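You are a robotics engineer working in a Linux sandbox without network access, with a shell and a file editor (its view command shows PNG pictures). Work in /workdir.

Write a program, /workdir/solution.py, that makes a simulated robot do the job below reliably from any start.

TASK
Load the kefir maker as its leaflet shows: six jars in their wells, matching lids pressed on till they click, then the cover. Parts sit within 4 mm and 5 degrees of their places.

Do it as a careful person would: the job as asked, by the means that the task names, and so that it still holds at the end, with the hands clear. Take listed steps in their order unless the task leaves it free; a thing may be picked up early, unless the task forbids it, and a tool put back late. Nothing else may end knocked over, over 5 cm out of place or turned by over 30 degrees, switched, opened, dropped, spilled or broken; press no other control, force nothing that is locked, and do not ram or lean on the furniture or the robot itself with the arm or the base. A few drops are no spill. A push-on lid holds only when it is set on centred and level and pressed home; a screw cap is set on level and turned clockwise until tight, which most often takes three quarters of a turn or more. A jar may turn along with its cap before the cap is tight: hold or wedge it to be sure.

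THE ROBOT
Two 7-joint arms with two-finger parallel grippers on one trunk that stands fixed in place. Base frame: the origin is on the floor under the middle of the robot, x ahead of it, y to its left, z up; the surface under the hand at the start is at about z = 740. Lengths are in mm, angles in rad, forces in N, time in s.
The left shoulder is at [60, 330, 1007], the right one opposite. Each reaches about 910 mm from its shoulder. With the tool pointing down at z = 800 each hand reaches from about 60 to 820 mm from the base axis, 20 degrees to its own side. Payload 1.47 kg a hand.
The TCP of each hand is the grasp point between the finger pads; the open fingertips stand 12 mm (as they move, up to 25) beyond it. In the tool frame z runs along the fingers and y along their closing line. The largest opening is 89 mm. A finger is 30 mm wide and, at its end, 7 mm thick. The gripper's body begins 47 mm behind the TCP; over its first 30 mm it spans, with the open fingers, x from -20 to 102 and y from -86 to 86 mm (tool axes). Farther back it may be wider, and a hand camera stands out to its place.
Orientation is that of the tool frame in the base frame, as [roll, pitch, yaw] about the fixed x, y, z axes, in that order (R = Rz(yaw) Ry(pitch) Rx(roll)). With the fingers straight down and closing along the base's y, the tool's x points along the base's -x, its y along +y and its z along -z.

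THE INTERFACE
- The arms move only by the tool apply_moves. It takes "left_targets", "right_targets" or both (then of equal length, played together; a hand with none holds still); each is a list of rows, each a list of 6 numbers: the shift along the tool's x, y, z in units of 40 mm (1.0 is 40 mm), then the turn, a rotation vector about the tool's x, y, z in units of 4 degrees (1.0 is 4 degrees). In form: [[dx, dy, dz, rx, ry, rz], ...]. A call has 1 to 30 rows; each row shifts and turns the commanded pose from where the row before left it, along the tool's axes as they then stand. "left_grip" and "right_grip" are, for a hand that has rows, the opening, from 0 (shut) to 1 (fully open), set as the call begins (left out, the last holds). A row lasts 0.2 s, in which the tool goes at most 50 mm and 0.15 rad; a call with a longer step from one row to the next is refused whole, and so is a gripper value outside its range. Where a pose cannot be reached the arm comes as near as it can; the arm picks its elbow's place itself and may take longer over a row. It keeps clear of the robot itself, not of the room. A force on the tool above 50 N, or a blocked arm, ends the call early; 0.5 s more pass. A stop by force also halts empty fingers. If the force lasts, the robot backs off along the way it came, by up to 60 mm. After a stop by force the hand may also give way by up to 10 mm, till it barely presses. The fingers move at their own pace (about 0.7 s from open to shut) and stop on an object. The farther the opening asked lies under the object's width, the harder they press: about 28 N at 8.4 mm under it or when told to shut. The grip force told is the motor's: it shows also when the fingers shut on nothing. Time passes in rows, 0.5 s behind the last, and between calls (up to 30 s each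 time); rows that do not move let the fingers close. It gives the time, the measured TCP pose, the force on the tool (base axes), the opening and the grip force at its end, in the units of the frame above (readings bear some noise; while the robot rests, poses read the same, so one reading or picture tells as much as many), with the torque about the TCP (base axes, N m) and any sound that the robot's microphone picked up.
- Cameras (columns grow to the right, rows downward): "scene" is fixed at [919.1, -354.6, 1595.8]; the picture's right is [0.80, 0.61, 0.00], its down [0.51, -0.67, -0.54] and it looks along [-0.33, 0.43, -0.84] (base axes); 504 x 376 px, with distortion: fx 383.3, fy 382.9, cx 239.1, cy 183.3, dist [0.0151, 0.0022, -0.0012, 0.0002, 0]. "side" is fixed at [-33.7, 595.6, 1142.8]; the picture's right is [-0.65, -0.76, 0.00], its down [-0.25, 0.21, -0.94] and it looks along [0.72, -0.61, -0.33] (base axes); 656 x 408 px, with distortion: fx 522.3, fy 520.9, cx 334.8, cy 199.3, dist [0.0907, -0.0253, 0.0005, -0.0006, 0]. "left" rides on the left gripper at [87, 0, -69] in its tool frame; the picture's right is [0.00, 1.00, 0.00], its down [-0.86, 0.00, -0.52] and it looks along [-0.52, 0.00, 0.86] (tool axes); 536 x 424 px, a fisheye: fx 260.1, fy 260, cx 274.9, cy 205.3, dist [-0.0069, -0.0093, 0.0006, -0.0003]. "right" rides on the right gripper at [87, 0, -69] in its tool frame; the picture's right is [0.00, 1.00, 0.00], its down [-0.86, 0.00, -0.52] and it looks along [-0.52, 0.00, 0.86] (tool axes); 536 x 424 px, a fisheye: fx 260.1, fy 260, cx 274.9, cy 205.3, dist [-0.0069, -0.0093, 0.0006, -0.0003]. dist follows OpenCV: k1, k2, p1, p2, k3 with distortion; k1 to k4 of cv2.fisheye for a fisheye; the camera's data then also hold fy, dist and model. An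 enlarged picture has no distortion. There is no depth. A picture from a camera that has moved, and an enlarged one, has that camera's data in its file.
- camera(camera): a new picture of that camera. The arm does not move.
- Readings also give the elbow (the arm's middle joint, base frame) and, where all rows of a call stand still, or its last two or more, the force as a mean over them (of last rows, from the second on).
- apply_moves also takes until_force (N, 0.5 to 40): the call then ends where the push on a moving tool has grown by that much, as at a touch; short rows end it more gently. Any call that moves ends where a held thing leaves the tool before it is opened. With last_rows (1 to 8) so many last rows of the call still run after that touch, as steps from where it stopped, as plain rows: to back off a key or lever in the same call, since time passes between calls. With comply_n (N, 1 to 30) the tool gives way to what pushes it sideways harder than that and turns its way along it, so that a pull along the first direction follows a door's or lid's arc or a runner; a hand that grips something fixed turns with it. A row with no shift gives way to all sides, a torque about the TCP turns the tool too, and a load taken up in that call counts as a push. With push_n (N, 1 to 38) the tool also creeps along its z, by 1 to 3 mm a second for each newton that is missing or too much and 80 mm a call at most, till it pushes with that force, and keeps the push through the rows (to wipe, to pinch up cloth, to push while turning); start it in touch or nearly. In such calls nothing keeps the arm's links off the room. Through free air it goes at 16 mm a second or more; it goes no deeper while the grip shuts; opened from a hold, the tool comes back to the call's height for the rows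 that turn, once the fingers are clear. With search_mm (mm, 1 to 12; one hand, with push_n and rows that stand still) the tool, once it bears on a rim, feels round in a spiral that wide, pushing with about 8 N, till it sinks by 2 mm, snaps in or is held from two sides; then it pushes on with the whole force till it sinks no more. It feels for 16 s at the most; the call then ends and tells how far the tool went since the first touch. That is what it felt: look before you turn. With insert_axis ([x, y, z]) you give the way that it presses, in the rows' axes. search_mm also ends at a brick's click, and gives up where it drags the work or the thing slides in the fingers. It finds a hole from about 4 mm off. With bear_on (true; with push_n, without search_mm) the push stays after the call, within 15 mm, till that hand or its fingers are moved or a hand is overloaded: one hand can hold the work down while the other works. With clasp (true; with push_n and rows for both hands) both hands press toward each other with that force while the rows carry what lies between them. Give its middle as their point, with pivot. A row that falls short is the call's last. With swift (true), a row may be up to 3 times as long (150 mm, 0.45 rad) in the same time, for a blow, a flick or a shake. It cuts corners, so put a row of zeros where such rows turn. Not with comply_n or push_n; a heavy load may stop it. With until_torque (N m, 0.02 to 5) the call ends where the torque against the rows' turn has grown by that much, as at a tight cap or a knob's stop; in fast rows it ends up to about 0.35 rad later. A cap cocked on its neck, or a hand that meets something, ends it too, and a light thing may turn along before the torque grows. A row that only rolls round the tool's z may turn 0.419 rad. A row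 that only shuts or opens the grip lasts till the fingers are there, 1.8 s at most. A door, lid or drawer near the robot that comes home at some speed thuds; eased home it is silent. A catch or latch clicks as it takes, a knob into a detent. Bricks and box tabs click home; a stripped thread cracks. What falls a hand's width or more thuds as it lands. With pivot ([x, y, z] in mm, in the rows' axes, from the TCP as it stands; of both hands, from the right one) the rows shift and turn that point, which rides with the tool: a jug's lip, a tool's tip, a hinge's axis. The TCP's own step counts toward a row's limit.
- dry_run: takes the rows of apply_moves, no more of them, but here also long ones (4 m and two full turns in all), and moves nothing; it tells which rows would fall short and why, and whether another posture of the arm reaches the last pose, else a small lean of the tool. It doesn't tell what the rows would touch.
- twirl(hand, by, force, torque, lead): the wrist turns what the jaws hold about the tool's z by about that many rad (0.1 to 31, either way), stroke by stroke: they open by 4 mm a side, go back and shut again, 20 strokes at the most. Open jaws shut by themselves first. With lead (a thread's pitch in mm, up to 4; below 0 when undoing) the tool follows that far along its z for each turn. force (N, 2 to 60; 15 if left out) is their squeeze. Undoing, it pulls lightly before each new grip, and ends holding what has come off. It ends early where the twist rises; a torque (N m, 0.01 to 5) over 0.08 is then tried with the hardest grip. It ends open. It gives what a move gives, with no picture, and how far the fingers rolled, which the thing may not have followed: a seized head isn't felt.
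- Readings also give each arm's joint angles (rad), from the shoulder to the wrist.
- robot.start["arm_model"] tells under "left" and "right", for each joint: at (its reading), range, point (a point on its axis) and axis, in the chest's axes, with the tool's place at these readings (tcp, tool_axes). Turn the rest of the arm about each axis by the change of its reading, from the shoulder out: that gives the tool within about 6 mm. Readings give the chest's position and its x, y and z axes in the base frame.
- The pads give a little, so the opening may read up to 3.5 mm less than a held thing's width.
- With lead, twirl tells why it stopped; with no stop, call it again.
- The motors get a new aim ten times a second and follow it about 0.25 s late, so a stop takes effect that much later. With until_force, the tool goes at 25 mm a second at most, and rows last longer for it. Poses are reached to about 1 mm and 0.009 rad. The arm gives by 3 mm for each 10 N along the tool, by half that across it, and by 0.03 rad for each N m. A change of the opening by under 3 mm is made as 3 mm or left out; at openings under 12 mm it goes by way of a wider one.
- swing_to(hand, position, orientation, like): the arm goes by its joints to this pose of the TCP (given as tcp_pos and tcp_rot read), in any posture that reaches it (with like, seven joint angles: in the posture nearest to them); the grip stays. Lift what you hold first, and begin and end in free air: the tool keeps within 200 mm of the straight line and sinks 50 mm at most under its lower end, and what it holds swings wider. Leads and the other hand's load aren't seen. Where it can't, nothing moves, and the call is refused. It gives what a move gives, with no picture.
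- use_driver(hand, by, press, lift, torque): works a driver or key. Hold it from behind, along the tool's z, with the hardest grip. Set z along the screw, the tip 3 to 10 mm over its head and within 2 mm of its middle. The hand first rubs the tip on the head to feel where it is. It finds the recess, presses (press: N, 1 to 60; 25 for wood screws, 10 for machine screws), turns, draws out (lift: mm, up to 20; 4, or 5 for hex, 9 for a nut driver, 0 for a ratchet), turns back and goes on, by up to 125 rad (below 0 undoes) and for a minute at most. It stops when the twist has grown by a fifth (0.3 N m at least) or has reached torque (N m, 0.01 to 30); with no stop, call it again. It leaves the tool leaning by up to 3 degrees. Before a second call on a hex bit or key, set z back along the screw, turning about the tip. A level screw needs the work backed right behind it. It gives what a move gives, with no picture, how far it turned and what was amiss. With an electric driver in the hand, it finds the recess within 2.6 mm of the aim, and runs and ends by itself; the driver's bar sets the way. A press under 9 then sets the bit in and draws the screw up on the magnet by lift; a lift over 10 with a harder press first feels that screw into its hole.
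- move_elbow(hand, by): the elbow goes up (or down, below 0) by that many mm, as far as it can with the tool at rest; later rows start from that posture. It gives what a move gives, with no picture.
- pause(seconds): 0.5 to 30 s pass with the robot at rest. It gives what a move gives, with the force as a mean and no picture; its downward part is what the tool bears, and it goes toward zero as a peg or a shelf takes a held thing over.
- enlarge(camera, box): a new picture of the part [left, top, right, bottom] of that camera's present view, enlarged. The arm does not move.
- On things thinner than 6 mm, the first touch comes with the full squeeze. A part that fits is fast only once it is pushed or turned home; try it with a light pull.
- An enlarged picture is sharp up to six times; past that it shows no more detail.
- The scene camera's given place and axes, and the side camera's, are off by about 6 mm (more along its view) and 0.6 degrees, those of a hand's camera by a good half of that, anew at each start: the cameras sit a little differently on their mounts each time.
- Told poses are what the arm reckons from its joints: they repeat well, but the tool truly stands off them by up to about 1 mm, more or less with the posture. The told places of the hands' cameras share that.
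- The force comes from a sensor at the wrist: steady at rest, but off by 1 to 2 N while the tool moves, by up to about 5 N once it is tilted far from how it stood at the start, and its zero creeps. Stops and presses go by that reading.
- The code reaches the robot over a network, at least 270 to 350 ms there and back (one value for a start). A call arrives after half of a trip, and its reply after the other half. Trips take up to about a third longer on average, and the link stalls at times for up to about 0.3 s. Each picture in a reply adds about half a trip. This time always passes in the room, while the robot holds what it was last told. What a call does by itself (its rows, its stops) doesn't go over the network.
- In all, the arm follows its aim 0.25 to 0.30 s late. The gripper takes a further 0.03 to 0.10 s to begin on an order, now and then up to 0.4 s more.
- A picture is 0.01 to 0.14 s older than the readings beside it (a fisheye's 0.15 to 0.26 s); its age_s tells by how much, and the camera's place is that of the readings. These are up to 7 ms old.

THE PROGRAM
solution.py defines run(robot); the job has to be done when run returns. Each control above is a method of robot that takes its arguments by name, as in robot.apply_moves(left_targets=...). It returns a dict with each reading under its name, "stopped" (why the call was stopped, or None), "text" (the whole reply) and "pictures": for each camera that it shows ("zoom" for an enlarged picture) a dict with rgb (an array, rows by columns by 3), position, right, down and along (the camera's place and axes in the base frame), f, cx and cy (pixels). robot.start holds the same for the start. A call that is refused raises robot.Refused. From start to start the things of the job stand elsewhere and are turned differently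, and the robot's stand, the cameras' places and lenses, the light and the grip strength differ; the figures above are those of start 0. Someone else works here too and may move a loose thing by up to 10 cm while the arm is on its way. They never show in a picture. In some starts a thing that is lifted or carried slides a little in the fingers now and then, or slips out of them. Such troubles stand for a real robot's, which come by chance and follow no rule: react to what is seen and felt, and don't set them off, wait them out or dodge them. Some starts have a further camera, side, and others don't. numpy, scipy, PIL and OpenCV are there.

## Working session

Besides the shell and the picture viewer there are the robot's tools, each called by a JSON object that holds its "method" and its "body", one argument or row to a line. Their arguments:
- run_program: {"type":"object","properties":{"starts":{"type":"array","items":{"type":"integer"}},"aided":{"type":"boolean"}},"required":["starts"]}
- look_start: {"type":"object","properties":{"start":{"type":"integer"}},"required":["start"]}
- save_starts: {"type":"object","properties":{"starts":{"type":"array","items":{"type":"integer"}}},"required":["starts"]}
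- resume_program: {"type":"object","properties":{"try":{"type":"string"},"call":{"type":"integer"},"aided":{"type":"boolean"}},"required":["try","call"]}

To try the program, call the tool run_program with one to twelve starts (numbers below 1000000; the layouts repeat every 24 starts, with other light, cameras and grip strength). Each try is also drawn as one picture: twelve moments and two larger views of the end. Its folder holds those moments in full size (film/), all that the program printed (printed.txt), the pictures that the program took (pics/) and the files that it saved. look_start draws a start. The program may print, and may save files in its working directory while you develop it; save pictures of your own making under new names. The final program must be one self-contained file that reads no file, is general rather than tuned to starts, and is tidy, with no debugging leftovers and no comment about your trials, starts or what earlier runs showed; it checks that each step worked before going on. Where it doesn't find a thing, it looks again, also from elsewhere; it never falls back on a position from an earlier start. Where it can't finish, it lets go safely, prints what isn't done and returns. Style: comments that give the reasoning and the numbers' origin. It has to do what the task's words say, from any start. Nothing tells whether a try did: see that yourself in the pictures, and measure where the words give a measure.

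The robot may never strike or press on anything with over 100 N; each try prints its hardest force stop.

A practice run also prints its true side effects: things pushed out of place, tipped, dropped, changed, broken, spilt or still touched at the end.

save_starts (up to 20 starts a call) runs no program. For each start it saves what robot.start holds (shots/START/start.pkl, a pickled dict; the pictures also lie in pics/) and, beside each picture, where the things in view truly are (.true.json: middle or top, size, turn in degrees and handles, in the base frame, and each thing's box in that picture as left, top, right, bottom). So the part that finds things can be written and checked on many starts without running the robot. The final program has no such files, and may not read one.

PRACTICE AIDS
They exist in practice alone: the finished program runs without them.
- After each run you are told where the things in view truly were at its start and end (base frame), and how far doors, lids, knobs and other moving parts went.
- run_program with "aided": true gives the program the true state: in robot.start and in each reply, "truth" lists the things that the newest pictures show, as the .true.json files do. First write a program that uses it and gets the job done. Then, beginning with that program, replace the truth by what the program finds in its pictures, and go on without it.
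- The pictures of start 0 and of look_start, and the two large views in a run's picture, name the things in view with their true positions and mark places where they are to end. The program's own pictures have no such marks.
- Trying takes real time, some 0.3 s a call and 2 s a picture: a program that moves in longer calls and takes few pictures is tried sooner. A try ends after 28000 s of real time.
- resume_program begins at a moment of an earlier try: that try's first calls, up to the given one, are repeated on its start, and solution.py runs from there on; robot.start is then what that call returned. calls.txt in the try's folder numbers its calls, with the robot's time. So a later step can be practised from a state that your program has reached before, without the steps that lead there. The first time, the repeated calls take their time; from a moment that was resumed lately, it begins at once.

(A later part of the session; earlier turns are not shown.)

```bash
cd /workdir; mkdir -p src; cat > src/a_base.py <<'E'
"""Load the kefir maker as its leaflet shows.

Seen from the maker's labelled side, the leaflet puts the cherry (pink) jars in the left pair of wells, the plain
(white) ones in the middle and the apricot (yellow) ones on the right, in that order; then each jar gets the lid of
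its colour, then the cover goes on.

Everything is found with the two hand cameras. Each part is looked at again just before it is gripped, and it is
measured in the fingers, together with the maker, just before it is set down, so errors of the arm cancel.
Lengths are in mm, forces in N and angles in rad.
"""
import cv2
import numpy as np
from scipy.ndimage import map_coordinates
from scipy.optimize import least_squares
from scipy.spatial.transform import Rotation

TABLE = 740.0                       # height of the table top, from the task's description
HANDS = ("left", "right")
COLOURS = ("pink", "white", "yellow")   # the leaflet's order of the jars, which is also left to right

# The maker, measured on the part. Its frame: origin on the table under its middle, x along it, label toward -y.
BODY_HALF = np.array([122.0, 86.0])     # the white body
DECK_HALF = np.array([112.6, 76.6])     # the green deck
DECK_CORNER = 18.0
LEDGE_Z, DECK_Z = 47.0, 55.0            # the cover sits on the ledge, round the deck
WELL_PITCH, WELL_RADIUS = 72.0, 27.0
WELL_FLOOR_Z = 18.0
WELLS = [(colour, np.array([(i - 1) * WELL_PITCH, side * WELL_PITCH / 2]))
         for i, colour in enumerate(COLOURS) for side in (1, -1)]

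# The cover, measured on the part. Its frame: origin in the middle of its open underside, x along it.
COVER_HALF = np.array([118.5, 82.5])
COVER_CORNER = 22.0
COVER_ROOF_Z = 58.0


class Kind:
    """What a kind of part measures where it is gripped, and how it is handled."""

    def __init__(self, name, width, height, tip_z, seat_z, approach, release):
        self.name = name
        self.width, self.height = width, height
        self.tip_z = tip_z          # height of the fingers' lowest corner over the part's foot
        self.seat_z = seat_z        # height of its foot over the table once it is in place
        self.approach = approach    # opening to reach for it: 10 mm or more to spare on each side
        self.release = release      # opening to let it go: little, for the neighbours are near


# A seated jar stands 37 mm deep, so the fingers end 7 mm over the deck. A lid is gripped 3 mm clear of the table,
# the cover's knob 5 mm clear of the roof. A lid sinks 12 mm over the jar's neck.
JAR = Kind("jar", width=52.0, height=71.0, tip_z=44.0, seat_z=WELL_FLOOR_Z, approach=76.0, release=62.0)
LID = Kind("lid", width=54.0, height=15.0, tip_z=3.0, seat_z=WELL_FLOOR_Z + 59.0, approach=74.0, release=63.0)
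COVER = Kind("cover", width=28.0, height=84.0, tip_z=63.0, seat_z=LEDGE_Z, approach=54.0, release=50.0)

UP = np.array([0.0, 0.0, 1.0])


class Trouble(Exception):
    """A step did not go as planned; the job looks again and tries anew."""


# ---------------------------------------------------------------------------------------------------- geometry

def rotation(vector):
    return Rotation.from_rotvec(vector).as_matrix()


def turn(yaw):
    return rotation(UP * yaw)


def heading(yaw):
    return np.array([np.cos(yaw), np.sin(yaw), 0.0])


def wrap(angle, period=2 * np.pi):
    return (angle + period / 2) % period - period / 2


def unit(vectors):
    return vectors / (np.linalg.norm(vectors, axis=-1, keepdims=True) + 1e-12)


def apart(a, b):
    """Distance between two places, seen from above."""
    return float(np.linalg.norm(np.asarray(a)[:2] - np.asarray(b)[:2]))


def ramp(values, low, high):
    return np.clip((values - low) / (high - low), 0.0, 1.0)


def box_distance(xy, half, corner):
    """Signed distance of points from a rectangle with round corners."""
    over = np.abs(xy) - (half - corner)
    return np.linalg.norm(np.maximum(over, 0), axis=-1) + np.minimum(over.max(axis=-1), 0) - corner


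class Frame:
    """A rigid placement: where a body's origin lies and how its axes stand."""

    def __init__(self, pos, axes=None):
        self.pos = np.array(pos, float)
        self.axes = np.eye(3) if axes is None else axes

    @property
    def yaw(self):
        return float(np.arctan2(self.axes[1, 0], self.axes[0, 0]))

    @property
    def lean(self):
        return float(np.arccos(np.clip(self.axes[2, 2], -1, 1)))

    def outer(self, points):
        return np.asarray(points) @ self.axes.T + self.pos

    def inner(self, points):
        return (np.asarray(points) - self.pos) @ self.axes

    def __matmul__(self, other):
        return Frame(self.outer(other.pos), self.axes @ other.axes)

    def inverse(self):
        return Frame(-self.pos @ self.axes, self.axes.T)

    def nudged(self, step):
        """Shifted by step[:3] and turned about its own origin by step[3:], both in the outer axes."""
        return Frame(self.pos + step[:3], rotation(step[3:]) @ self.axes)


class Part:
    """A jar, a lid or the cover, and where its foot was last seen."""

    def __init__(self, kind, colour, frame):
        self.kind, self.colour, self.frame = kind, colour, frame

    def __str__(self):
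        return "cover" if self.kind is COVER else f"{self.colour} {self.kind.name}"

E
cat > src/c_arm.py <<'E'

# -------------------------------------------------------------------------------------------------------- arms

MAX_OPENING = 89.0
ROW_MM, ROW_RAD = 40.0, np.radians(4.0)     # the units of a row, from the interface
ROW_TURN = 0.14                             # a row may turn 0.15 rad
PAD_HALF_WIDTH = 15.0


def tool_axes(yaw, tilt):
    """Fingers down with the camera on the side `yaw`, then swung toward that side by `tilt` (the camera rises)."""
    x = heading(yaw)
    y = np.cross(-UP, x)
    return rotation(y * tilt) @ np.column_stack([x, y, -UP])


class Pose(Frame):
    """A pose of the tool. Its yaw is not wrapped, so a path between two poses turns the way the wrist can."""

    def __init__(self, pos, spin, tilt=0.0):
        super().__init__(pos, tool_axes(spin, tilt))
        self.spin, self.tilt = spin, tilt

    def shifted(self, by):
        return Pose(self.pos + by, self.spin, self.tilt)

    def at_height(self, z):
        return self.shifted(UP * (z - self.pos[2]))

    def toward(self, other, share):
        return Pose(self.pos + share * (other.pos - self.pos), self.spin + share * (other.spin - self.spin),
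                    self.tilt + share * (other.tilt - self.tilt))


def tip_length(opening):
    """How far the fingertips stand beyond the TCP: they swing on 55 mm links, from 12 mm (open) to 25 mm."""
    return np.sqrt(55.0 ** 2 - ((opening - 20.0) / 2) ** 2) - 30.1


def holding(kind, foot, spin, tilt):
    """The tool pose that holds an upright part whose foot is at `foot`.

    The pads touch a round part along an upright line. That line runs through the pad's middle when the tool is
    upright, and ever nearer to its lowest corner as it tilts, where the pad covers most of it.
    """
    tip = tip_length(kind.width)
    cos, sin = np.cos(tilt), np.sin(tilt)
    ahead = tip * sin - PAD_HALF_WIDTH * cos * tilt / np.radians(50.0)
    over = kind.tip_z + tip * cos + PAD_HALF_WIDTH * abs(sin)
    return Pose(foot - ahead * heading(spin) + over * UP, spin, tilt)


def gripper_points(opening):
    """Points on the gripper's skin in the tool frame, from the robot's description and its pictures."""
    tip = tip_length(opening)
    # Distance from the fingertip, and thickness there: pad, backing, then the links that flare outward.
    finger = [(0, 7), (5, 7), (10, 13), (20, 13), (32, 13), (45, 18), (53, 27), (61, 36), (77, 47), (95, 42)]
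    points = [(x, side * (opening / 2 + y), tip - back) for back, thick in finger for y in (0, thick)
              for x in (-15, -7, 0, 7, 15) for side in (-1, 1)]
    points += [(x, y, -47) for x in (-22, 0, 22) for y in (-52, -26, 0, 26, 52)]
    points += [(x, y, z) for x in (72, 87, 102) for y in (-15, 0, 15) for z in (-47, -85)]
    points += [(r * np.cos(a), 55 * np.sin(a), z) for z, r in ((-80, 38), (-125, 60), (-170, 60), (-230, 55))
               for a in np.arange(12) * np.pi / 6]
    return np.array(points, float)


class Link:
    """The robot, with its latest readings and what it heard."""

    def __init__(self, robot):
        self.robot = robot
        self.last = robot.start
        self.sounds = []

    def apply(self, **order):
        try:
            self.last = self.robot.apply_moves(**order)
        except self.robot.Refused as refusal:
            raise Trouble(f"a move was refused: {refusal}") from refusal
        if self.last.get("heard"):
            self.sounds.append(str(self.last["heard"]))
        return self.last["stopped"]


class Arm:
    """One arm with its gripper and camera."""

    def __init__(self, link, name):
        self.link, self.name = link, name
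        self.side = 1 if name == "left" else -1
        start = link.robot.start
        joints = np.array(start["arm_model"][name]["point"])
        self.shoulder = np.array(start["chest position"]) + joints[0]
        self.span = np.linalg.norm(joints[3] - joints[0]) + np.linalg.norm(joints[4] - joints[3])
        self.mount = self.tool.inverse() @ camera_frame(start["pictures"][name])
        self.lens = start["pictures"][name]
        self.aim = None
        self.take_aim_from_readings()

    def read(self, what):
        return self.link.last[f"{self.name}_{what}"]

    @property
    def tool(self):
        return Frame(self.read("tcp_pos"), Rotation.from_euler("xyz", self.read("tcp_rot")).as_matrix())

    def outward(self, pos):
        """The direction from the shoulder to a place; with the camera on that side the wrist is in mid-range."""
        return float(np.arctan2(pos[1] - self.shoulder[1], pos[0] - self.shoulder[0]))

    def pose_of(self, frame):
        """The Pose nearest to a frame; the last joint tells which way round the wrist is wound."""
        wound = self.outward(frame.pos) + self.side * self.read("joint angles")[6]
        y = frame.axes[:, 1]
        spin = wound + wrap(np.arctan2(y[0], -y[1]) - wound)
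        return Pose(frame.pos, spin, float(np.arcsin(np.clip(frame.axes[2, 0], -1, 1))))

    def take_aim_from_readings(self):
        self.aim = self.tool

    @property
    def pose(self):
        return self.pose_of(self.aim)

    def slack(self, pose):
        """How much the arm has left to stretch at a pose. The wrist lies 247 mm behind the TCP and 76 mm aside."""
        back = pose.pos - 247.0 * pose.axes[:, 2] - self.shoulder
        along = back @ pose.axes[:, 2]
        return self.span - np.hypot(along, np.sqrt(max(back @ back - along ** 2, 0.0)) - 76.0)

    def steps(self, poses, pace):
        """The frames that the rows pass on the way through the poses, easing in and out of each leg."""
        frames, here = [], self.pose
        for pose in poses:
            swing = np.hypot(pose.spin - here.spin, pose.tilt - here.tilt)
            need = max(np.linalg.norm(pose.pos - here.pos) / pace, swing / ROW_TURN)
            shares = [1.0] if need <= 1 else [0.35, 0.7] + [1.0] * max(0, int(np.ceil(need - 2.1))) + [0.7, 0.35]
            frames += [here.toward(pose, share) for share in np.cumsum(shares) / np.sum(shares)]
            here = pose
        return frames

    def rows(self, frames):
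        rows = []
        for before, after in zip([self.aim] + frames, frames):
            step = before.inverse() @ after
            rows.append([*map(float, step.pos / ROW_MM),
                         *map(float, Rotation.from_matrix(step.axes).as_rotvec() / ROW_RAD)])
        return rows

    def can_follow(self, poses):
        """Ask the robot whether the poses are in reach, one after the other."""
        frames, here = [], self.pose
        for pose in poses:
            count = 1 + int(abs(pose.spin - here.spin) / 0.8)
            frames += [here.toward(pose, (i + 1) / count) for i in range(count)]
            here = pose
        try:
            reply = self.link.robot.dry_run(**{f"{self.name}_targets": self.rows(frames)})
        except self.link.robot.Refused:
            return False
        return "fall short" not in reply["text"]

    def play(self, frames, opening=None, **options):
        """Send rows, 30 to a call; returns why they were stopped, or None."""
        if opening is not None:
            options[f"{self.name}_grip"] = float(opening / MAX_OPENING)
        for first in range(0, len(frames), 30):
            batch = frames[first:first + 30]
            stopped = self.link.apply(**{f"{self.name}_targets": self.rows(batch)}, **options)
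            if stopped:
                self.aim = self.stop_on([self.aim] + batch)
                return stopped
            self.aim = batch[-1]
        return None

    def stop_on(self, frames):
        """After a stop the commanded pose lies on the rows' line, as far along as the tool got."""
        tool = self.tool
        if all(np.allclose(frame.axes, frames[0].axes, atol=0.01) for frame in frames):
            line = unit(frames[-1].pos - frames[0].pos)
            spot = frames[0].pos + line * (line @ (tool.pos - frames[0].pos))
            if np.linalg.norm(spot - tool.pos) < 2.5:
                return Frame(spot, frames[-1].axes)
        return tool

    def move(self, *poses, pace=40.0, opening=None):
        """Go through free air; a last row at rest lets the arm settle before it is read."""
        frames = self.steps(poses, pace)
        stopped = self.play(frames + frames[-1:], opening)
        if stopped:
            raise Trouble(f"the {self.name} arm stopped: {stopped}")
        miss = np.linalg.norm(self.tool.pos - self.aim.pos)
        if miss > 2.5:
            self.take_aim_from_readings()
        if miss > 8.0:
            raise Trouble(f"the {self.name} arm fell short by {miss:.0f} mm")

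    def feel(self, pose, force, pace=4.0):
        """Go slowly to a pose, but stop at a touch of that force; returns whether it touched."""
        here = self.pose
        count = max(1, int(np.ceil(np.linalg.norm(pose.pos - here.pos) / pace)))
        stopped = self.play([here.toward(pose, (i + 1) / count) for i in range(count)], until_force=force)
        if stopped and "as much as was asked" not in stopped:
            raise Trouble(f"the {self.name} arm stopped: {stopped}")
        return bool(stopped)

    def grip(self, opening):
        """A row that only works the grip lasts till the fingers are there."""
        self.play([self.aim], opening)

    def holds(self, kind):
        """The pads give, so the opening may read 3.5 mm under the part's width."""
        return -4.0 < self.read("opening") - kind.width < 2.0 and self.read("grasp_force") > 8.0

    def look(self, centre=None, half=None):
        """A picture from the hand's camera: the whole of it, or the square of that half width in pixels."""
        robot = self.link.robot
        if centre is None:
            return View(robot.camera(camera=self.name)["pictures"][self.name], self.tool, self.mount)
        size = np.array(self.lens["rgb"].shape[1::-1])
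        half = min(half, size.min() / 2 - 1)
        centre = np.clip(centre, half, size - half)
        box = [int(edge) for edge in (*(centre - half), *(centre + half))]
        return View(robot.enlarge(camera=self.name, box=box)["pictures"]["zoom"], self.tool, self.mount)

    def pixel(self, points):
        """Where points would lie in the whole picture if it were taken now."""
        return View(self.lens, self.tool, self.mount).project(points)

    def look_at(self, points, margin=12.0):
        """An enlarged picture that takes in the points."""
        pixels = self.pixel(points)
        low, high = pixels.min(axis=0), pixels.max(axis=0)
        return self.look((low + high) / 2, (high - low).max() / 2 + margin)

E
cat > src/b_view.py <<'E'

# ---------------------------------------------------------------------------------------------------- pictures

def camera_frame(picture):
    axes = np.column_stack([picture["right"], picture["down"], picture["along"]])
    return Frame(picture["position"], Rotation.from_matrix(axes).as_matrix())


class View:
    """A hand camera's picture. Its pose is the tool's reading with the camera's mount, so that whatever is found
    in it lies in the same frame in which the tool is steered."""

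    def __init__(self, picture, tool, mount):
        self.picture = picture
        self.size = np.array(picture["rgb"].shape[1::-1])
        self.tool = tool
        self.camera = tool @ mount
        self.maps = {}

    def project(self, points, camera=None):
        lens = self.picture
        x, y, z = np.moveaxis((camera or self.camera).inner(points), -1, 0)
        if lens.get("model") == "fisheye":
            radius = np.hypot(x, y) + 1e-9
            angle = np.arctan2(radius, z)
            scale = angle * np.polyval([*lens["dist"][::-1], 1.0], angle ** 2) / radius
        else:
            scale = 1.0 / np.maximum(z, 1e-3)
        return np.stack([lens["cx"] + lens["f"] * x * scale, lens["cy"] + lens.get("fy", lens["f"]) * y * scale], -1)

E
cat > dev_truth.py <<'E'

import pickle, os
np.set_printoptions(precision=1,suppress=True,linewidth=170)
class Rec:
    def __init__(s,robot): s.r=robot; s.start=robot.start; s.Refused=robot.Refused; s.truth={}; s.last=robot.start
    def __getattr__(s,n):
        def f(**k):
            r=getattr(s.r,n)(**k); s.reply=r; return r
        return f
def clearance(points,maker,parts):
    local=maker.inner(points)
    gaps=[points[:,2]-TABLE+20, np.maximum(box_distance(local[:,:2],BODY_HALF,25),local[:,2]-DECK_Z+ -0)+0]
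    gaps[1]=np.where(local[:,2]>DECK_Z+2,np.maximum(gaps[1],12),gaps[1])
    for p in parts:
        l=p.frame.inner(points)
        gaps.append(np.maximum(np.hypot(l[:,0],l[:,1])-p.kind.width/2,l[:,2]-p.kind.height))
        if p.kind is COVER: gaps.append(np.maximum(box_distance(l[:,:2],COVER_HALF,COVER_CORNER),l[:,2]-COVER_ROOF_Z))
    return min(g.min() for g in gaps)
def run(robot):
    rb=Rec(robot); link=Link(rb); arms={h:Arm(link,h) for h in HANDS}; shots=[]
    def truth():
        return robot.camera(camera='scene')['truth']
    def shot(arm,tag,view,**info):
        shots.append(dict(tag=tag,hand=arm.name,picture=view.picture,pos=view.tool.pos,axes=view.tool.axes,mpos=arm.mount.pos,maxes=arm.mount.axes,opening=arm.read('opening'),truth=rb.reply.get('truth'),**info))
        return rb.reply.get('truth')
    def say(arm,tag): print('%6.1f'%link.last['time'],arm.name[0],tag,np.array(arm.read('tcp_pos')),'F',arm.read('contact_force'),'op',arm.read('opening'),arm.read('grasp_force'),'elb',int(arm.read('elbow')[2]),'J',np.round(arm.read('joint angles'),1),link.last.get('heard',''))
    def frame(t): return Frame(t['centre'][:2]+[t['foot_top_z'][0]],turn(np.radians(t['yaw'])))
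    def park(arm):
        arm.move(arm.pose.at_height(max(arm.pose.pos[2],950)),Pose([400,arm.side*450,1050],-arm.side*0.3,0.3),opening=89)
    try:
        T=robot.start['truth']
        maker=frame([t for t in T if t['name']=='kefir maker'][0])
        for h,arm in arms.items():
            p=np.array([500,arm.side*170,1040.]); arm.move(Pose(p,0,np.radians(30))); say(arm,'survey')
        for h,arm in arms.items(): 
            T=T+shot(arm,'survey',arm.look())
        parts=[]
        for t in T:
            if 'kefir' not in t['name'] or t['name']=='kefir maker' or 'leaf' in t['name']: continue
            f=frame(t)
            if any(apart(f.pos,p.frame.pos)<10 for p in parts): continue
            if 'cover' in t['name']: parts.append(Part(COVER,'green',f))
            elif 'lid' in t['name']:
                s=shots[0]; v=View(s['picture'],Frame(s['pos'],s['axes']),arms['left'].mount); u,w=v.project(f.pos+UP*15); c=np.log(s['picture']['rgb'][int(w),int(u)]+4.)
                parts.append(Part(LID,'pink' if c[0]-c[1]>.3 else 'yellow' if c[1]-c[2]>.5 else 'white',f))
            else: parts.append(Part(JAR,{'ch':'pink','pl':'white','ap':'yellow'}[t['name'][:2]],f))
        print([(str(p),p.frame.pos[:2]) for p in parts])
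        for h in HANDS:
            arm=arms[h]; park(arms['left' if h=='right' else 'right'])
            p=maker.pos+UP*210
            while arm.slack(Pose(p,0))<25: p=p-10*heading(arm.outward(p))
            for rel in (0,-1.8,1.8):
                arm.move(Pose(p,arm.outward(p)+rel)); say(arm,'cal')
                shot(arm,'cal',arm.look_at(maker.outer([[x*122,y*86,55] for x in(-1,1) for y in(-1,1)])))
        jobs=[(JAR,c,w) for c,w in WELLS]+[(LID,c,w) for c,w in WELLS]+[(COVER,'green',np.zeros(2))]
        active=arms['right']; done=[]
        for kind,colour,well in jobs:
          for attempt in range(3):
           try:
            part=[p for p in parts if p.kind is kind and p.colour==colour and p not in done][0]
            seat=maker.outer([*well,kind.seat_z]); others=[p for p in parts if p is not part]
            plans=[]
            for arm in arms.values():
                for tilt in np.radians([0,10,20,30,38,46]):
                    def opts(foot,opening,spins,obst):
                        o=[]; G=gripper_points(opening)
                        for s in spins:
                            q=holding(kind,foot,s,tilt); sl=min(arm.slack(q),arm.slack(q.shifted(UP*100)))
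                            if sl<12 or abs(s-arm.outward(foot))>2.15: continue
                            c=clearance(q.outer(G),maker,obst)
                            if c>2.5: o.append((max(0,14-c)**2*.3+max(0,50-sl)*.2+abs(s-arm.outward(foot))*2,q,c,sl))
                        return o
                    S=np.radians(np.arange(-210,211,7.5))
                    for cg,g,c1,s1 in sorted(opts(part.frame.pos,kind.approach,S,others),key=lambda o:o[0])[:8]:
                        if kind is COVER: P=opts(seat,kind.release,[g.spin+wrap(maker.yaw-part.frame.yaw,np.pi)+k*np.pi for k in(-1,0,1)],[])
                        else:
                            if 'cache' not in dir() or cache[0]!=(arm.name,tilt,id(part),attempt): cache=((arm.name,tilt,id(part),attempt),opts(seat,kind.release,S,[p for p in others if apart(p.frame.pos,seat)>10]))
                            P=cache[1]
                        for cp,q,c2,s2 in P: plans.append((cg+cp+np.degrees(tilt)*.5+abs(q.spin-g.spin)*3+(0 if arm is active else 6),arm,g,q,(c1,s1,c2,s2)))
            plans.sort(key=lambda o:o[0]); cost,arm,g,q,info=plans[0]
            print('==',part,part.frame.pos,'->',seat,arm.name,'spin',np.degrees([g.spin,q.spin,g.tilt]),np.array(info))
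            if arm is not active: park(active); active=arm
            hover=g.shifted(UP*100)
            top=max(arm.pose.pos[2],hover.pos[2],900)
            way=[arm.pose.at_height(top),hover.at_height(top),hover]
            print('   dry',arm.can_follow(way+[g,hover,q.shifted(UP*100),q]))
            for k in range(3):
                arm.move(*way,opening=kind.approach)
                T=shot(arm,'hover',arm.look(),kind=kind.name,colour=colour,at=part.frame.pos)
                near=sorted([t for t in T if kind.name==t['name'].split()[-1]],key=lambda t:apart(t['centre'],part.frame.pos))
                near=[t for t in near if all(apart(t['centre'],o.frame.pos)>8 for o in others)]
                if near[0]['tilt']>5: raise RuntimeError('tipped %s'%near[0])
                d=apart(near[0]['centre'],part.frame.pos); part.frame=frame(near[0])
                g=holding(kind,part.frame.pos,g.spin,g.tilt); hover=g.shifted(UP*100); way=[hover]
                if d<8: break
                print('   MOVED',d,near[0])
            r=130 if kind is COVER else 45
            shot(arm,'close',arm.look_at(part.frame.outer([[x*r,y*r*(.7 if kind is COVER else 1),z] for x in(-1,1) for y in(-1,1) for z in (0,kind.height)]),0),kind=kind.name,colour=colour,at=part.frame.pos)
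            arm.move(g.shifted(UP*(kind.height-kind.tip_z+12)),pace=25)
            if arm.feel(g,5,5): raise Trouble('touched on the way down')
            arm.grip(0); say(arm,'gripped')
            if not arm.holds(kind): raise Trouble('no hold')
            held=arm.tool.inverse()@part.frame
            carry=max(TABLE+106,seat[2]+(55 if kind is not LID else 35))
            if kind is COVER: q=holding(kind,seat,g.spin+wrap(maker.yaw-part.frame.yaw-q.spin+g.spin,np.pi)+q.spin-g.spin,g.tilt)
            up=g.shifted(UP*(carry-part.frame.pos[2])); over=q.shifted(UP*(carry-seat[2]))
            arm.move(up,over,pace=30); say(arm,'over')
            hf=arm.tool@held
            T=shot(arm,'place',arm.look(),kind=kind.name,colour=colour,at=hf.pos,hpos=held.pos,haxes=held.axes,seat=seat)
            r=130 if kind is COVER else 36
            shot(arm,'held',arm.look_at(hf.outer([[x*r,y*r*(.7 if kind is COVER else 1),z] for x in(-1,1) for y in(-1,1) for z in (0,kind.height)]),0),kind=kind.name,colour=colour,at=hf.pos,hpos=held.pos,haxes=held.axes,seat=seat)
            t=min([t for t in T if kind.name==t['name'].split()[-1]],key=lambda t:np.linalg.norm(np.array(t['centre'])-hf.outer(UP*kind.height/2)))
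            slide=np.array(t['centre'])-hf.outer(UP*kind.height/2); print('   slide',slide@turn(q.spin),'tilt',t['tilt'],'yaw %.1f'%np.degrees(wrap(np.radians(t['yaw'])-hf.yaw)))
            m=[t for t in T if t['name']=='kefir maker'][0]
            if apart(m['centre'],maker.pos)>1.5: print('   MAKER',m); maker=frame(m); seat=maker.outer([*well,kind.seat_z])
            q=q.shifted(seat-(q@held).pos-(slide if np.linalg.norm(slide)>2 else 0))
            gap={'jar':43,'lid':17,'cover':14}[kind.name]
            arm.move(q.shifted(UP*gap),pace=20); err=q.shifted(UP*gap).pos-arm.tool.pos; err[2]=0
            q=q.shifted(err); arm.move(q.shifted(UP*(gap-1)))
            touched=arm.feel(q.shifted(-UP*8),6,3); say(arm,'down %s high %.1f off %s'%(touched,arm.tool.pos[2]-q.pos[2],arm.tool.pos[:2]-q.pos[:2]+err[:2]))
            if kind is LID or arm.tool.pos[2]-q.pos[2]>4:
                arm.feel(arm.pose.shifted(-UP*45),26 if kind is LID else 12,2); say(arm,'pressed high %.1f'%(arm.tool.pos[2]-q.pos[2]))
            arm.grip(kind.release); arm.move(arm.pose.shifted(UP*70),pace=20)
            T=shot(arm,'after',arm.look(),kind=kind.name,colour=colour,at=seat)
            t=min([t for t in T if kind.name==t['name'].split()[-1]],key=lambda t:apart(t['centre'],seat)); print('   end',frame(t).pos-seat,t['tilt'])
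            part.frame=frame(t); done.append(part); break
           except Trouble as e:
            print('TROUBLE',e); say(arm,'lost'); arm.take_aim_from_readings(); arm.grip(89); arm.grip(89); arm.move(arm.pose.at_height(980)); T=shot(arm,'lost',arm.look())+truth()
            near=[t for t in T if kind.name==t['name'].split()[-1] and all(apart(t['centre'],o.frame.pos)>8 or abs(t['foot_top_z'][0]-o.frame.pos[2])>5 for o in others)]; print('   lies',near[:1],link.sounds[-2:])
            if near[0]['tilt']>5: raise RuntimeError('tipped')
            part.frame=frame(near[0])
        park(active)
    finally:
        pickle.dump(shots,open('shots.pkl','wb'))
E
cat src/a_base.py src/b_view.py src/c_arm.py dev_truth.py > solution.py; python3 -c "import ast;ast.parse(open('/workdir/solution.py').read())"
```

```text
(no output)
```

{"method": "run_program", "body": {
  "starts": [0],
  "aided": true
}}

```text
start 0: the program crashed; ended at 192 s after 95 calls; force stops 0; side effects: none; picture: runs/010_start0/film.png
truly, at the start (base frame, mm): kefir maker middle [453.0, 19.0, 767.0], turned -178.0 degrees; kefir maker cover middle [790.0, 205.0, 782.0], turned -90.0 degrees; cherry kefir jar middle [826.0, -3.0, 775.0], turned -71.0 degrees; cherry kefir jar middle [562.0, -140.0, 775.0], turned 139.0 degrees; plain kefir jar middle [636.0, -19.0, 775.0], turned -172.0 degrees; plain kefir jar middle [633.0, -258.0, 775.0], turned 27.0 degrees; apricot kefir jar middle [794.0, -197.0, 775.0], turned 32.0 degrees; apricot kefir jar middle [665.0, -115.0, 775.0], turned -81.0 degrees; kefir jar lid middle [385.0, 202.0, 747.0], turned -66.0 degrees; kefir jar lid middle [652.0, 173.0, 747.0], turned 99.0 degrees; kefir jar lid middle [482.0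, 164.0, 747.0], turned -180.0 degrees; kefir jar lid middle [649.0, 280.0, 747.0], turned -3.0 degrees; kefir jar lid middle [562.0, 243.0, 747.0], turned 92.0 degrees; kefir jar lid middle [638.0, 78.0, 747.0], turned 18.0 degrees; corner post middle [510.0, -362.0, 797.0], turned -90.0 degrees; corner post middle [510.0, -404.0, 797.0], turned -90.0 degrees
truly, at the end (base frame, mm): kefir maker middle [453.0, 19.0, 767.0], turned -178.0 degrees; kefir maker cover middle [790.0, 205.0, 782.0], turned -90.0 degrees; cherry kefir jar middle [527.0, -14.0, 793.0], turned -72.0 degrees; cherry kefir jar middle [524.0, 58.0, 793.0], turned 147.0 degrees; plain kefir jar middle [454.0, -17.0, 793.0], turned -172.0 degrees; plain kefir jar middle [451.0, 55.0, 793.0], turned 42.0 degrees; apricot kefir jar middle [668.0, -188.0, 766.0], turned 1.0 degrees; apricot kefir jar middle [665.0, -115.0, 775.0], turned -81.0 degrees; kefir jar lid middle [385.0, 202.0, 747.0], turned -66.0 degrees; kefir jar lid middle [652.0, 173.0, 747.0], turned 99.0 degrees; kefir jar lid middle [482.0, 164.0, 747.0], turned -180.0 degrees; kefir jar lid middle [649.0, 280.0, 747.0], turned -3.0 degrees; kefir jar lid middle [562.0, 243.0, 747.0], turned 92.0 degrees; kefir jar lid middle [638.0, 78.0, 747.0], turned 18.0 degrees; corner post middle [510.0, -362.0, 797.0], turned -90.0 degrees; corner post middle [510.0, -404.0, 797.0], turned -90.0 degrees
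2.1 28.0 elb 1144 J [ 1.   1.  -0.7  1.3  0.7  1.1 -0.4] 
 127.0 r over [453.7 -17.3 912.2] F [0.2, -0.1, -2.1] op 52.1 28.0 elb 1277 J [ 1.6  0.3 -1.1  2.   0.3  1.  -0.1] 
   slide [ 0.2 -0.4 -0.3] tilt 0 yaw 0.1
 135.7 r down True high 0.1 off [-0.  -0.3] [453.1 -17.8 824.5] F [0.3, 0.3, -1.6] op 52.1 27.3 elb 1252 J [ 1.5  0.5 -0.9  2.1  0.5  0.8 -0.2] 
   end [-0.3 -0.   0. ] 0
== white jar [ 633. -258.  740.] -> [451.7  55.  758. ] right spin [30. 45.  0.] [ 43.1 126.3   9.3 147.7]
   dry True
 151.7 r gripped [ 632.3 -258.5  805.9] F [0.0, -0.4, 0.2] op 52.1 27.7 elb 1198 J [ 0.8  0.7 -0.8  1.7  0.6  1.  -0.8] 
 156.8 r over [450.8  54.6 912.6] F [0.0, -0.1, -1.9] op 52.1 27.9 elb 1257 J [ 1.5  0.4 -0.9  1.8  0.4  1.1 -0.3] 
   slide [-0.5  0.1  0.8] tilt 0 yaw 0.1
 165.7 r down True high -0.3 off [-0.3  0.4] [450.7  54.6 823.6] F [-0.2, 0.1, -2.0] op 52.1 27.4 elb 1232 J [ 1.4  0.6 -0.8  1.9  0.5  0.9 -0.3] 
   end [-0.7  0.   0. ] 0
== yellow jar [ 794. -197.  740.] -> [382.3 -19.5 758. ] right spin [15. 15. 20.] [ 50.3  50.4  12.  319.9]
   dry True
 182.2 r gripped [ 791.3 -198.1  810.2] F [-0.8, 0.2, 0.3] op 51.6 27.6 elb 1120 J [ 0.6  1.  -0.7  1.2  0.9  0.8 -0.5] 
TROUBLE the right arm stopped: stopped in row 15 (right hand): the held thing left the tool; the commanded pose is now the measured one
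 185.8 r lost [ 591.1 -112.1  916.4] F [-0.7, 0.4, 0.2] op 2.7 3.5 elb 1267 J [ 1.4  0.4 -1.1  2.1  0.5  0.6 -0.2] 
   lies [{'name': 'apricot kefir jar', 'centre': [668.0, -188.0, 766.0], 'size': [52.0, 52.0, 71.0], 'yaw': 1.0, 'tilt': 90, 'foot_top_z': [731.0, 801.0]}] []
Traceback (most recent call last):
  File "solution.py", line 511, in run
    arm.move(up,over,pace=30); say(arm,'over')
    ~~~~~~~~^^^^^^^^^^^^^^^^^
  File "solution.py", line 360, in move
    raise Trouble(f"the {self.name} arm stopped: {stopped}")
<run_path>.Trouble: the right arm stopped: stopped in row 15 (right hand): the held thing left the tool; the commanded pose is now the measured one

During handling of the above exception, another exception occurred:

Traceback (most recent call last):
  File "solution.py", line 534, in run
    if near[0]['tilt']>5: raise RuntimeError('tipped')
                          ^^^^^^^^^^^^^^^^^^^^^^^^^^^^
RuntimeError: tipped
```

```bash
cd /workdir; head -30 runs/010_start0/printed.txt | cut -c1-170; python3 - <<'E'
s=open('dev_truth.py').read()
s=s.replace("""            if near[0]['tilt']>5: raise RuntimeError('tipped')
""","""            if near[0]['tilt']>5:
                print('TIPPED',near[0]); part.frame=frame(near[0]); p=part.frame.pos*[1,1,0]+UP*900
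                while arm.slack(Pose(p,arm.outward(p),.5))<20: p=p-10*heading(arm.outward(p))
                arm.move(Pose(p,arm.outward(p),.5)); shot(arm,'tipped',arm.look(),kind=kind.name,colour=colour); shot(arm,'tipped',arm.look_at(part.frame.outer([[x*50,y*50,25] for x in(-1,1) for y in(-1,1)])),kind=kind.name,colour=colour)
                done.append(part); skipped.append(tuple(well)); break
""").replace("active=arms['right']; done=[]","active=arms['right']; done=[]; skipped=[]").replace("          for attempt in range(3):","          if kind is LID and tuple(well) in skipped: continue\n          for attempt in range(3):")
s=s.replace("    finally:\n","    finally:\n        print('\\n'*3+'.'*2500)\n")
open('dev_truth.py','w').write(s)
E
cat src/a_base.py src/b_view.py src/c_arm.py dev_truth.py > solution.py
```

```text
   6.0 l survey [ 500.4  169.3 1039.1] F [0.0, -0.1, 0.1] op 88.8 0.1 elb 1297 J [ 0.1 -0.4  0.3  2.4 -0.1  0.6  0.5] 
  12.1 r survey [ 500.3 -170.4 1039.5] F [-1.0, -0.2, 0.2] op 88.8 0.1 elb 1299 J [ 0.6 -0.4 -0.2  2.4 -0.4  0.7  0.7] 
[('cover', array([790., 205.])), ('pink jar', array([826.,  -3.])), ('pink jar', array([ 562., -140.])), ('white jar', array([636., -19.])), ('white jar', array([ 633., -
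  19.2 l cal [452.5  18.1 949.9] F [-0.1, -0.1, -0.3] op 88.8 0.0 elb 1292 J [ 0.3  0.1  0.4  2.  -0.1  1.1  0. ] 
  23.8 l cal [452.9  19.  950. ] F [-0.1, -0.2, 0.0] op 88.8 0.0 elb 1291 J [ 0.2  0.1  0.5  2.  -0.1  1.1 -1.8] 
  31.1 l cal [452.6  19.  950.4] F [-0.2, -0.4, 0.1] op 88.8 0.1 elb 1292 J [ 0.4  0.1  0.3  2.  -0.   1.1  1.8] 
  39.6 r cal [453.2  19.1 950. ] F [-0.1, -0.2, 0.0] op 88.8 0.0 elb 1283 J [ 1.   0.2 -0.3  1.8  0.1  1.1 -0.1] 
  44.3 r cal [453.5  18.9 949.7] F [0.2, -0.4, 0.1] op 88.8 0.1 elb 1282 J [ 1.2  0.2 -0.5  1.8  0.1  1.1  1.7] 
  51.6 r cal [453.6  19.  949.9] F [0.0, -0.3, 0.2] op 88.8 0.1 elb 1283 J [ 0.9  0.2 -0.2  1.8  0.   1.1 -1.8] 
== pink jar [826.  -3. 740.] -> [526.2 -14.5 758. ] right spin [22.5 22.5 38. ] [ 38.   30.6  12.  292.2]
   dry True
  65.6 r gripped [821.6  -5.5 811.7] F [-1.6, 0.8, 0.3] op 51.6 28.0 elb 1068 J [ 0.7  1.2 -0.5  1.   0.8  0.4 -0.4] 
  70.3 r over [521.  -17.4 917.1] F [-0.8, 0.0, -1.8] op 51.6 28.4 elb 1283 J [ 1.8  0.3 -1.1  2.4  0.5  0.  -0.1] 
   slide [ 0.5 -0.4 -0.9] tilt 0 yaw -0.8
  79.2 r down True high -0.0 off [ 0.8 -0.1] [522.5 -16.9 829.7] F [-0.4, -0.2, 0.3] op 51.6 27.7 elb 1260 J [ 1.1  0.4 -0.3  2.4  0.5 -0.3 -0.2] 
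   end [0.8 0.5 0. ] 0
== pink jar [ 562. -140.  740.] -> [523.7  57.5 758. ] right spin [45.  52.5  0. ] [ 29.2 165.3  12.   95.4]
   dry True
  94.9 r gripped [ 561.3 -140.8  805.6] F [0.2, -0.3, -0.1] op 51.6 28.0 elb 1227 J [ 1.1  0.6 -0.8  1.9  0.6  0.9 -0.8] 
  99.1 r over [522.9  57.  911.7] F [-0.1, 0.1, -2.1] op 51.6 27.8 elb 1220 J [ 1.3  0.6 -0.8  1.5  0.5  1.2 -0.5] 
   slide [-0.4 -0.8  0.4] tilt 0 yaw 0.5
 107.9 r down True high 0.1 off [0.2 0.4] [523.   57.2 823.7] F [0.2, -0.3, -1.7] op 51.6 28.0 elb 1195 J [ 1.3  0.7 -0.7  1.6  0.6  1.  -0.6] 
   end [0.3 0.5 0. ] 0
== white jar [636. -19. 740.] -> [454.3 -17.  758. ] right spin [30. 30.  0.] [ 21.3  51.9  12.  190.7]
   dry True
 123.1 r gripped [635.1 -19.5 806.4] F [0.1, -0.1, 0.0] op 52.1 28.0 elb 1144 J [ 1.   1.  -0.7  1.3  0.7  1.1 -0.4] 
 127.0 r over [453.7 -17.3 912.2] F [0.2, -0.1, -2.1] op 52.1 28.0 elb 1277 J [ 1.6  0.3 -1.1  2.   0.3  1.  -0.1] 
   slide [ 0.2 -0.4 -0.3] tilt 0 yaw 0.1
 135.7 r down True high 0.1 off [-0.  -0.3] [453.1 -17.8 824.5] F [0.3, 0.3, -1.6] op 52.1 27.3 elb 1252 J [ 1.5  0.5 -0.9  2.1  0.5  0.8 -0.2] 
   end [-0.3 -0.   0. ] 0
```

{"method": "run_program", "body": {
  "starts": [1,4,7],
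  "aided": true
}}

```text
start 1: the program ran to its end; ended at 511 s after 272 calls; force stops 0; side effects: none; picture: runs/011_start1/film.png
truly, at the start (base frame, mm): kefir maker middle [457.0, 58.0, 767.0], turned -152.0 degrees; kefir maker cover middle [785.0, 201.0, 782.0], turned -91.0 degrees; cherry kefir jar middle [672.0, -86.0, 775.0], turned 62.0 degrees; cherry kefir jar middle [826.0, -342.0, 775.0], turned 87.0 degrees; plain kefir jar middle [448.0, -280.0, 775.0], turned -111.0 degrees; plain kefir jar middle [501.0, -189.0, 775.0], turned -13.0 degrees; apricot kefir jar middle [755.0, -178.0, 775.0], turned -22.0 degrees; apricot kefir jar middle [608.0, -219.0, 775.0], turned 0.0 degrees; kefir jar lid middle [636.0, 259.0, 747.0], turned 110.0 degrees; kefir jar lid middle [540.0, 327.0, 747.0], turned 8.0 degrees; kefir jar lid middle [741.0, 19.0, 747.0], turned 115.0 degrees; kefir jar lid middle [627.0, 350.0, 747.0], turned 169.0 degrees; kefir jar lid middle [445.0, 275.0, 747.0], turned -4.0 degrees; kefir jar lid middle [655.0, 51.0, 747.0], turned -175.0 degrees; corner post middle [510.0, -362.0, 797.0], turned -90.0 degrees; corner post middle [510.0, -404.0, 797.0], turned -90.0 degrees
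truly, at the end (base frame, mm): kefir maker middle [457.0, 58.0, 767.0], turned -152.0 degrees; kefir maker cover middle [458.0, 58.0, 829.0], turned -152.0 degrees; cherry kefir jar middle [537.0, 60.0, 793.0], turned 63.0 degrees; cherry kefir jar middle [504.0, 124.0, 793.0], turned 69.0 degrees; plain kefir jar middle [475.0, 26.0, 793.0], turned -118.0 degrees; plain kefir jar middle [440.0, 89.0, 793.0], turned -8.0 degrees; apricot kefir jar middle [410.0, -8.0, 793.0], turned -20.0 degrees; apricot kefir jar middle [376.0, 56.0, 793.0], turned 1.0 degrees; kefir jar lid middle [537.0, 60.0, 825.0], turned 116.0 degrees; kefir jar lid middle [504.0, 124.0, 825.0], turned 60.0 degrees; kefir jar lid middle [475.0, 26.0, 825.0], turned 83.0 degrees; kefir jar lid middle [440.0, 89.0, 825.0], turned 173.0 degrees; kefir jar lid middle [410.0, -8.0, 825.0], turned -1.0 degrees; kefir jar lid middle [376.0, 56.0, 825.0], turned -177.0 degrees; corner post middle [510.0, -446.0, 797.0], turned -90.0 degrees; corner post middle [510.0, -488.0, 797.0], turned -90.0 degrees
...........................................................................................................................................................................................................................................................................................................................................................................................................................................................................................................................................................................................................................................................................................................................................................................................................................................................................................................................................................................................................................................................................................................................................................................................................................................................................................................................................................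........................................................................................................................................................................................................................................................................................................................................................................................................................................................................................................................................................................................................................................................................................................................................................................................................................................................................................................................................................................................................................................................................................................................................................................................................................................

start 4: the program crashed; ended at 330 s after 176 calls; force stops 0; side effects: none; picture: runs/011_start4/film.png
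truly, at the start (base frame, mm): kefir maker middle [496.0, -2.0, 767.0], turned 179.0 degrees; kefir maker cover middle [841.0, 208.0, 782.0], turned -91.0 degrees; cherry kefir jar middle [593.0, -182.0, 775.0], turned -71.0 degrees; cherry kefir jar middle [717.0, -52.0, 775.0], turned -138.0 degrees; plain kefir jar middle [702.0, -254.0, 775.0], turned 60.0 degrees; plain kefir jar middle [805.0, -159.0, 775.0], turned -4.0 degrees; apricot kefir jar middle [591.0, -283.0, 775.0], turned 39.0 degrees; apricot kefir jar middle [846.0, -336.0, 775.0], turned -149.0 degrees; kefir jar lid middle [511.0, 266.0, 747.0], turned 82.0 degrees; kefir jar lid middle [601.0, 265.0, 747.0], turned 100.0 degrees; kefir jar lid middle [620.0, 168.0, 747.0], turned 85.0 degrees; kefir jar lid middle [689.0, 268.0, 747.0], turned 67.0 degrees; kefir jar lid middle [523.0, 167.0, 747.0], turned 136.0 degrees; kefir jar lid middle [831.0, -67.0, 747.0], turned 150.0 degrees; corner post middle [560.0, -362.0, 797.0], turned -90.0 degrees; corner post middle [560.0, -404.0, 797.0], turned -90.0 degrees
truly, at the end (base frame, mm): kefir maker middle [496.0, -2.0, 767.0], turned 179.0 degrees; kefir maker cover middle [841.0, 208.0, 782.0], turned -91.0 degrees; cherry kefir jar middle [568.0, -40.0, 793.0], turned -77.0 degrees; cherry kefir jar middle [569.0, 33.0, 793.0], turned -116.0 degrees; plain kefir jar middle [496.0, -38.0, 793.0], turned 61.0 degrees; plain kefir jar middle [496.0, 35.0, 793.0], turned -56.0 degrees; apricot kefir jar middle [423.0, -36.0, 793.0], turned 39.0 degrees; apricot kefir jar middle [425.0, 37.0, 793.0], turned 167.0 degrees; kefir jar lid middle [568.0, -40.0, 825.0], turned 72.0 degrees; kefir jar lid middle [569.0, 33.0, 825.0], turned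 87.0 degrees; kefir jar lid middle [484.0, -73.0, 822.0], turned 146.0 degrees; kefir jar lid middle [689.0, 268.0, 747.0], turned 67.0 degrees; kefir jar lid middle [523.0, 167.0, 747.0], turned 136.0 degrees; kefir jar lid middle [831.0, -67.0, 747.0], turned 150.0 degrees; corner post middle [560.0, -446.0, 797.0], turned -90.0 degrees; corner post middle [560.0, -488.0, 797.0], turned -90.0 degrees
.......................................................................................................................................................................................................................................................................................................................................................................................................................................................................................................................................................................................................................................................................................................................................................................................................................................................................................................................................................................................................................................................................................................................................................................................................................................................................................................................................................
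Traceback (most recent call last):
  File "solution.py", line 523, in run
    arm.move(q.shifted(UP*gap),pace=20); err=q.shifted(UP*gap).pos-arm.tool.pos; err[2]=0
    ~~~~~~~~^^^^^^^^^^^^^^^^^^^^^^^^^^^
  File "solution.py", line 365, in move
    raise Trouble(f"the {self.name} arm fell short by {miss:.0f} mm")
<run_path>.Trouble: the left arm fell short by 29 mm

During handling of the above exception, another exception occurred:

Traceback (most recent call last):
  File "solution.py", line 533, in run
    print('TROUBLE',e); say(arm,'lost'); arm.take_aim_from_readings(); arm.grip(89); arm.grip(89); arm.move(arm.pose.at_height(980)); T=shot(arm,'lost',arm.look())+truth()
                                                                                                   ~~~~~~~~^^^^^^^^^^^^^^^^^^^^^^^^^
  File "solution.py", line 365, in move
    raise Trouble(f"the {self.name} arm fell short by {miss:.0f} mm")
<run_path>.Trouble: the left arm fell short by 29 mm

start 7: the program ran to its end; ended at 468 s after 236 calls; force stops 0; side effects: none; picture: runs/011_start7/film.png
truly, at the start (base frame, mm): kefir maker middle [681.0, -76.0, 767.0], turned -179.0 degrees; kefir maker cover middle [796.0, 153.0, 782.0], turned -90.0 degrees; cherry kefir jar middle [399.0, -147.0, 775.0], turned 173.0 degrees; cherry kefir jar middle [453.0, -49.0, 775.0], turned -79.0 degrees; plain kefir jar middle [688.0, -237.0, 775.0], turned 36.0 degrees; plain kefir jar middle [836.0, -255.0, 775.0], turned -118.0 degrees; apricot kefir jar middle [499.0, -229.0, 775.0], turned -45.0 degrees; apricot kefir jar middle [858.0, -343.0, 775.0], turned 134.0 degrees; kefir jar lid middle [658.0, 141.0, 747.0], turned 75.0 degrees; kefir jar lid middle [484.0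, 254.0, 747.0], turned -158.0 degrees; kefir jar lid middle [415.0, 167.0, 747.0], turned 13.0 degrees; kefir jar lid middle [659.0, 243.0, 747.0], turned 109.0 degrees; kefir jar lid middle [558.0, 169.0, 747.0], turned 95.0 degrees; kefir jar lid middle [439.0, 61.0, 747.0], turned 41.0 degrees; corner post middle [510.0, -412.0, 797.0], turned -90.0 degrees; corner post middle [510.0, -454.0, 797.0], turned -90.0 degrees
truly, at the end (base frame, mm): kefir maker middle [681.0, -76.0, 767.0], turned -179.0 degrees; kefir maker cover middle [682.0, -76.0, 829.0], turned -179.0 degrees; cherry kefir jar middle [755.0, -111.0, 793.0], turned 174.0 degrees; cherry kefir jar middle [754.0, -39.0, 793.0], turned -79.0 degrees; plain kefir jar middle [683.0, -112.0, 793.0], turned 35.0 degrees; plain kefir jar middle [681.0, -40.0, 793.0], turned -151.0 degrees; apricot kefir jar middle [609.0, -113.0, 793.0], turned -46.0 degrees; apricot kefir jar middle [608.0, -41.0, 793.0], turned 95.0 degrees; kefir jar lid middle [755.0, -111.0, 825.0], turned 91.0 degrees; kefir jar lid middle [754.0, -39.0, 825.0], turned -158.0 degrees; kefir jar lid middle [683.0, -112.0, 825.0], turned 10.0 degrees; kefir jar lid middle [681.0, -40.0, 825.0], turned 95.0 degrees; kefir jar lid middle [609.0, -113.0, 825.0], turned 94.0 degrees; kefir jar lid middle [608.0, -41.0, 825.0], turned 34.0 degrees; corner post middle [510.0, -454.0, 797.0], turned -90.0 degrees; corner post middle [510.0, -412.0, 797.0], turned -90.0 degrees
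................................................................................................................................................................................................................................................................................................................................................................................................................................................................................................................................................................................................................................................................................................................................................................................................................................................................................................................................................................................................................................................................................................................................................................................................................................................................................................................................................................................................................................................................................................................................................................................................................................................................................................................................................................................................................................................................................................................................................................................................................................................................................................................................................................................................................................................................................................................................................................................................................................................................................................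...................................................................................................
```

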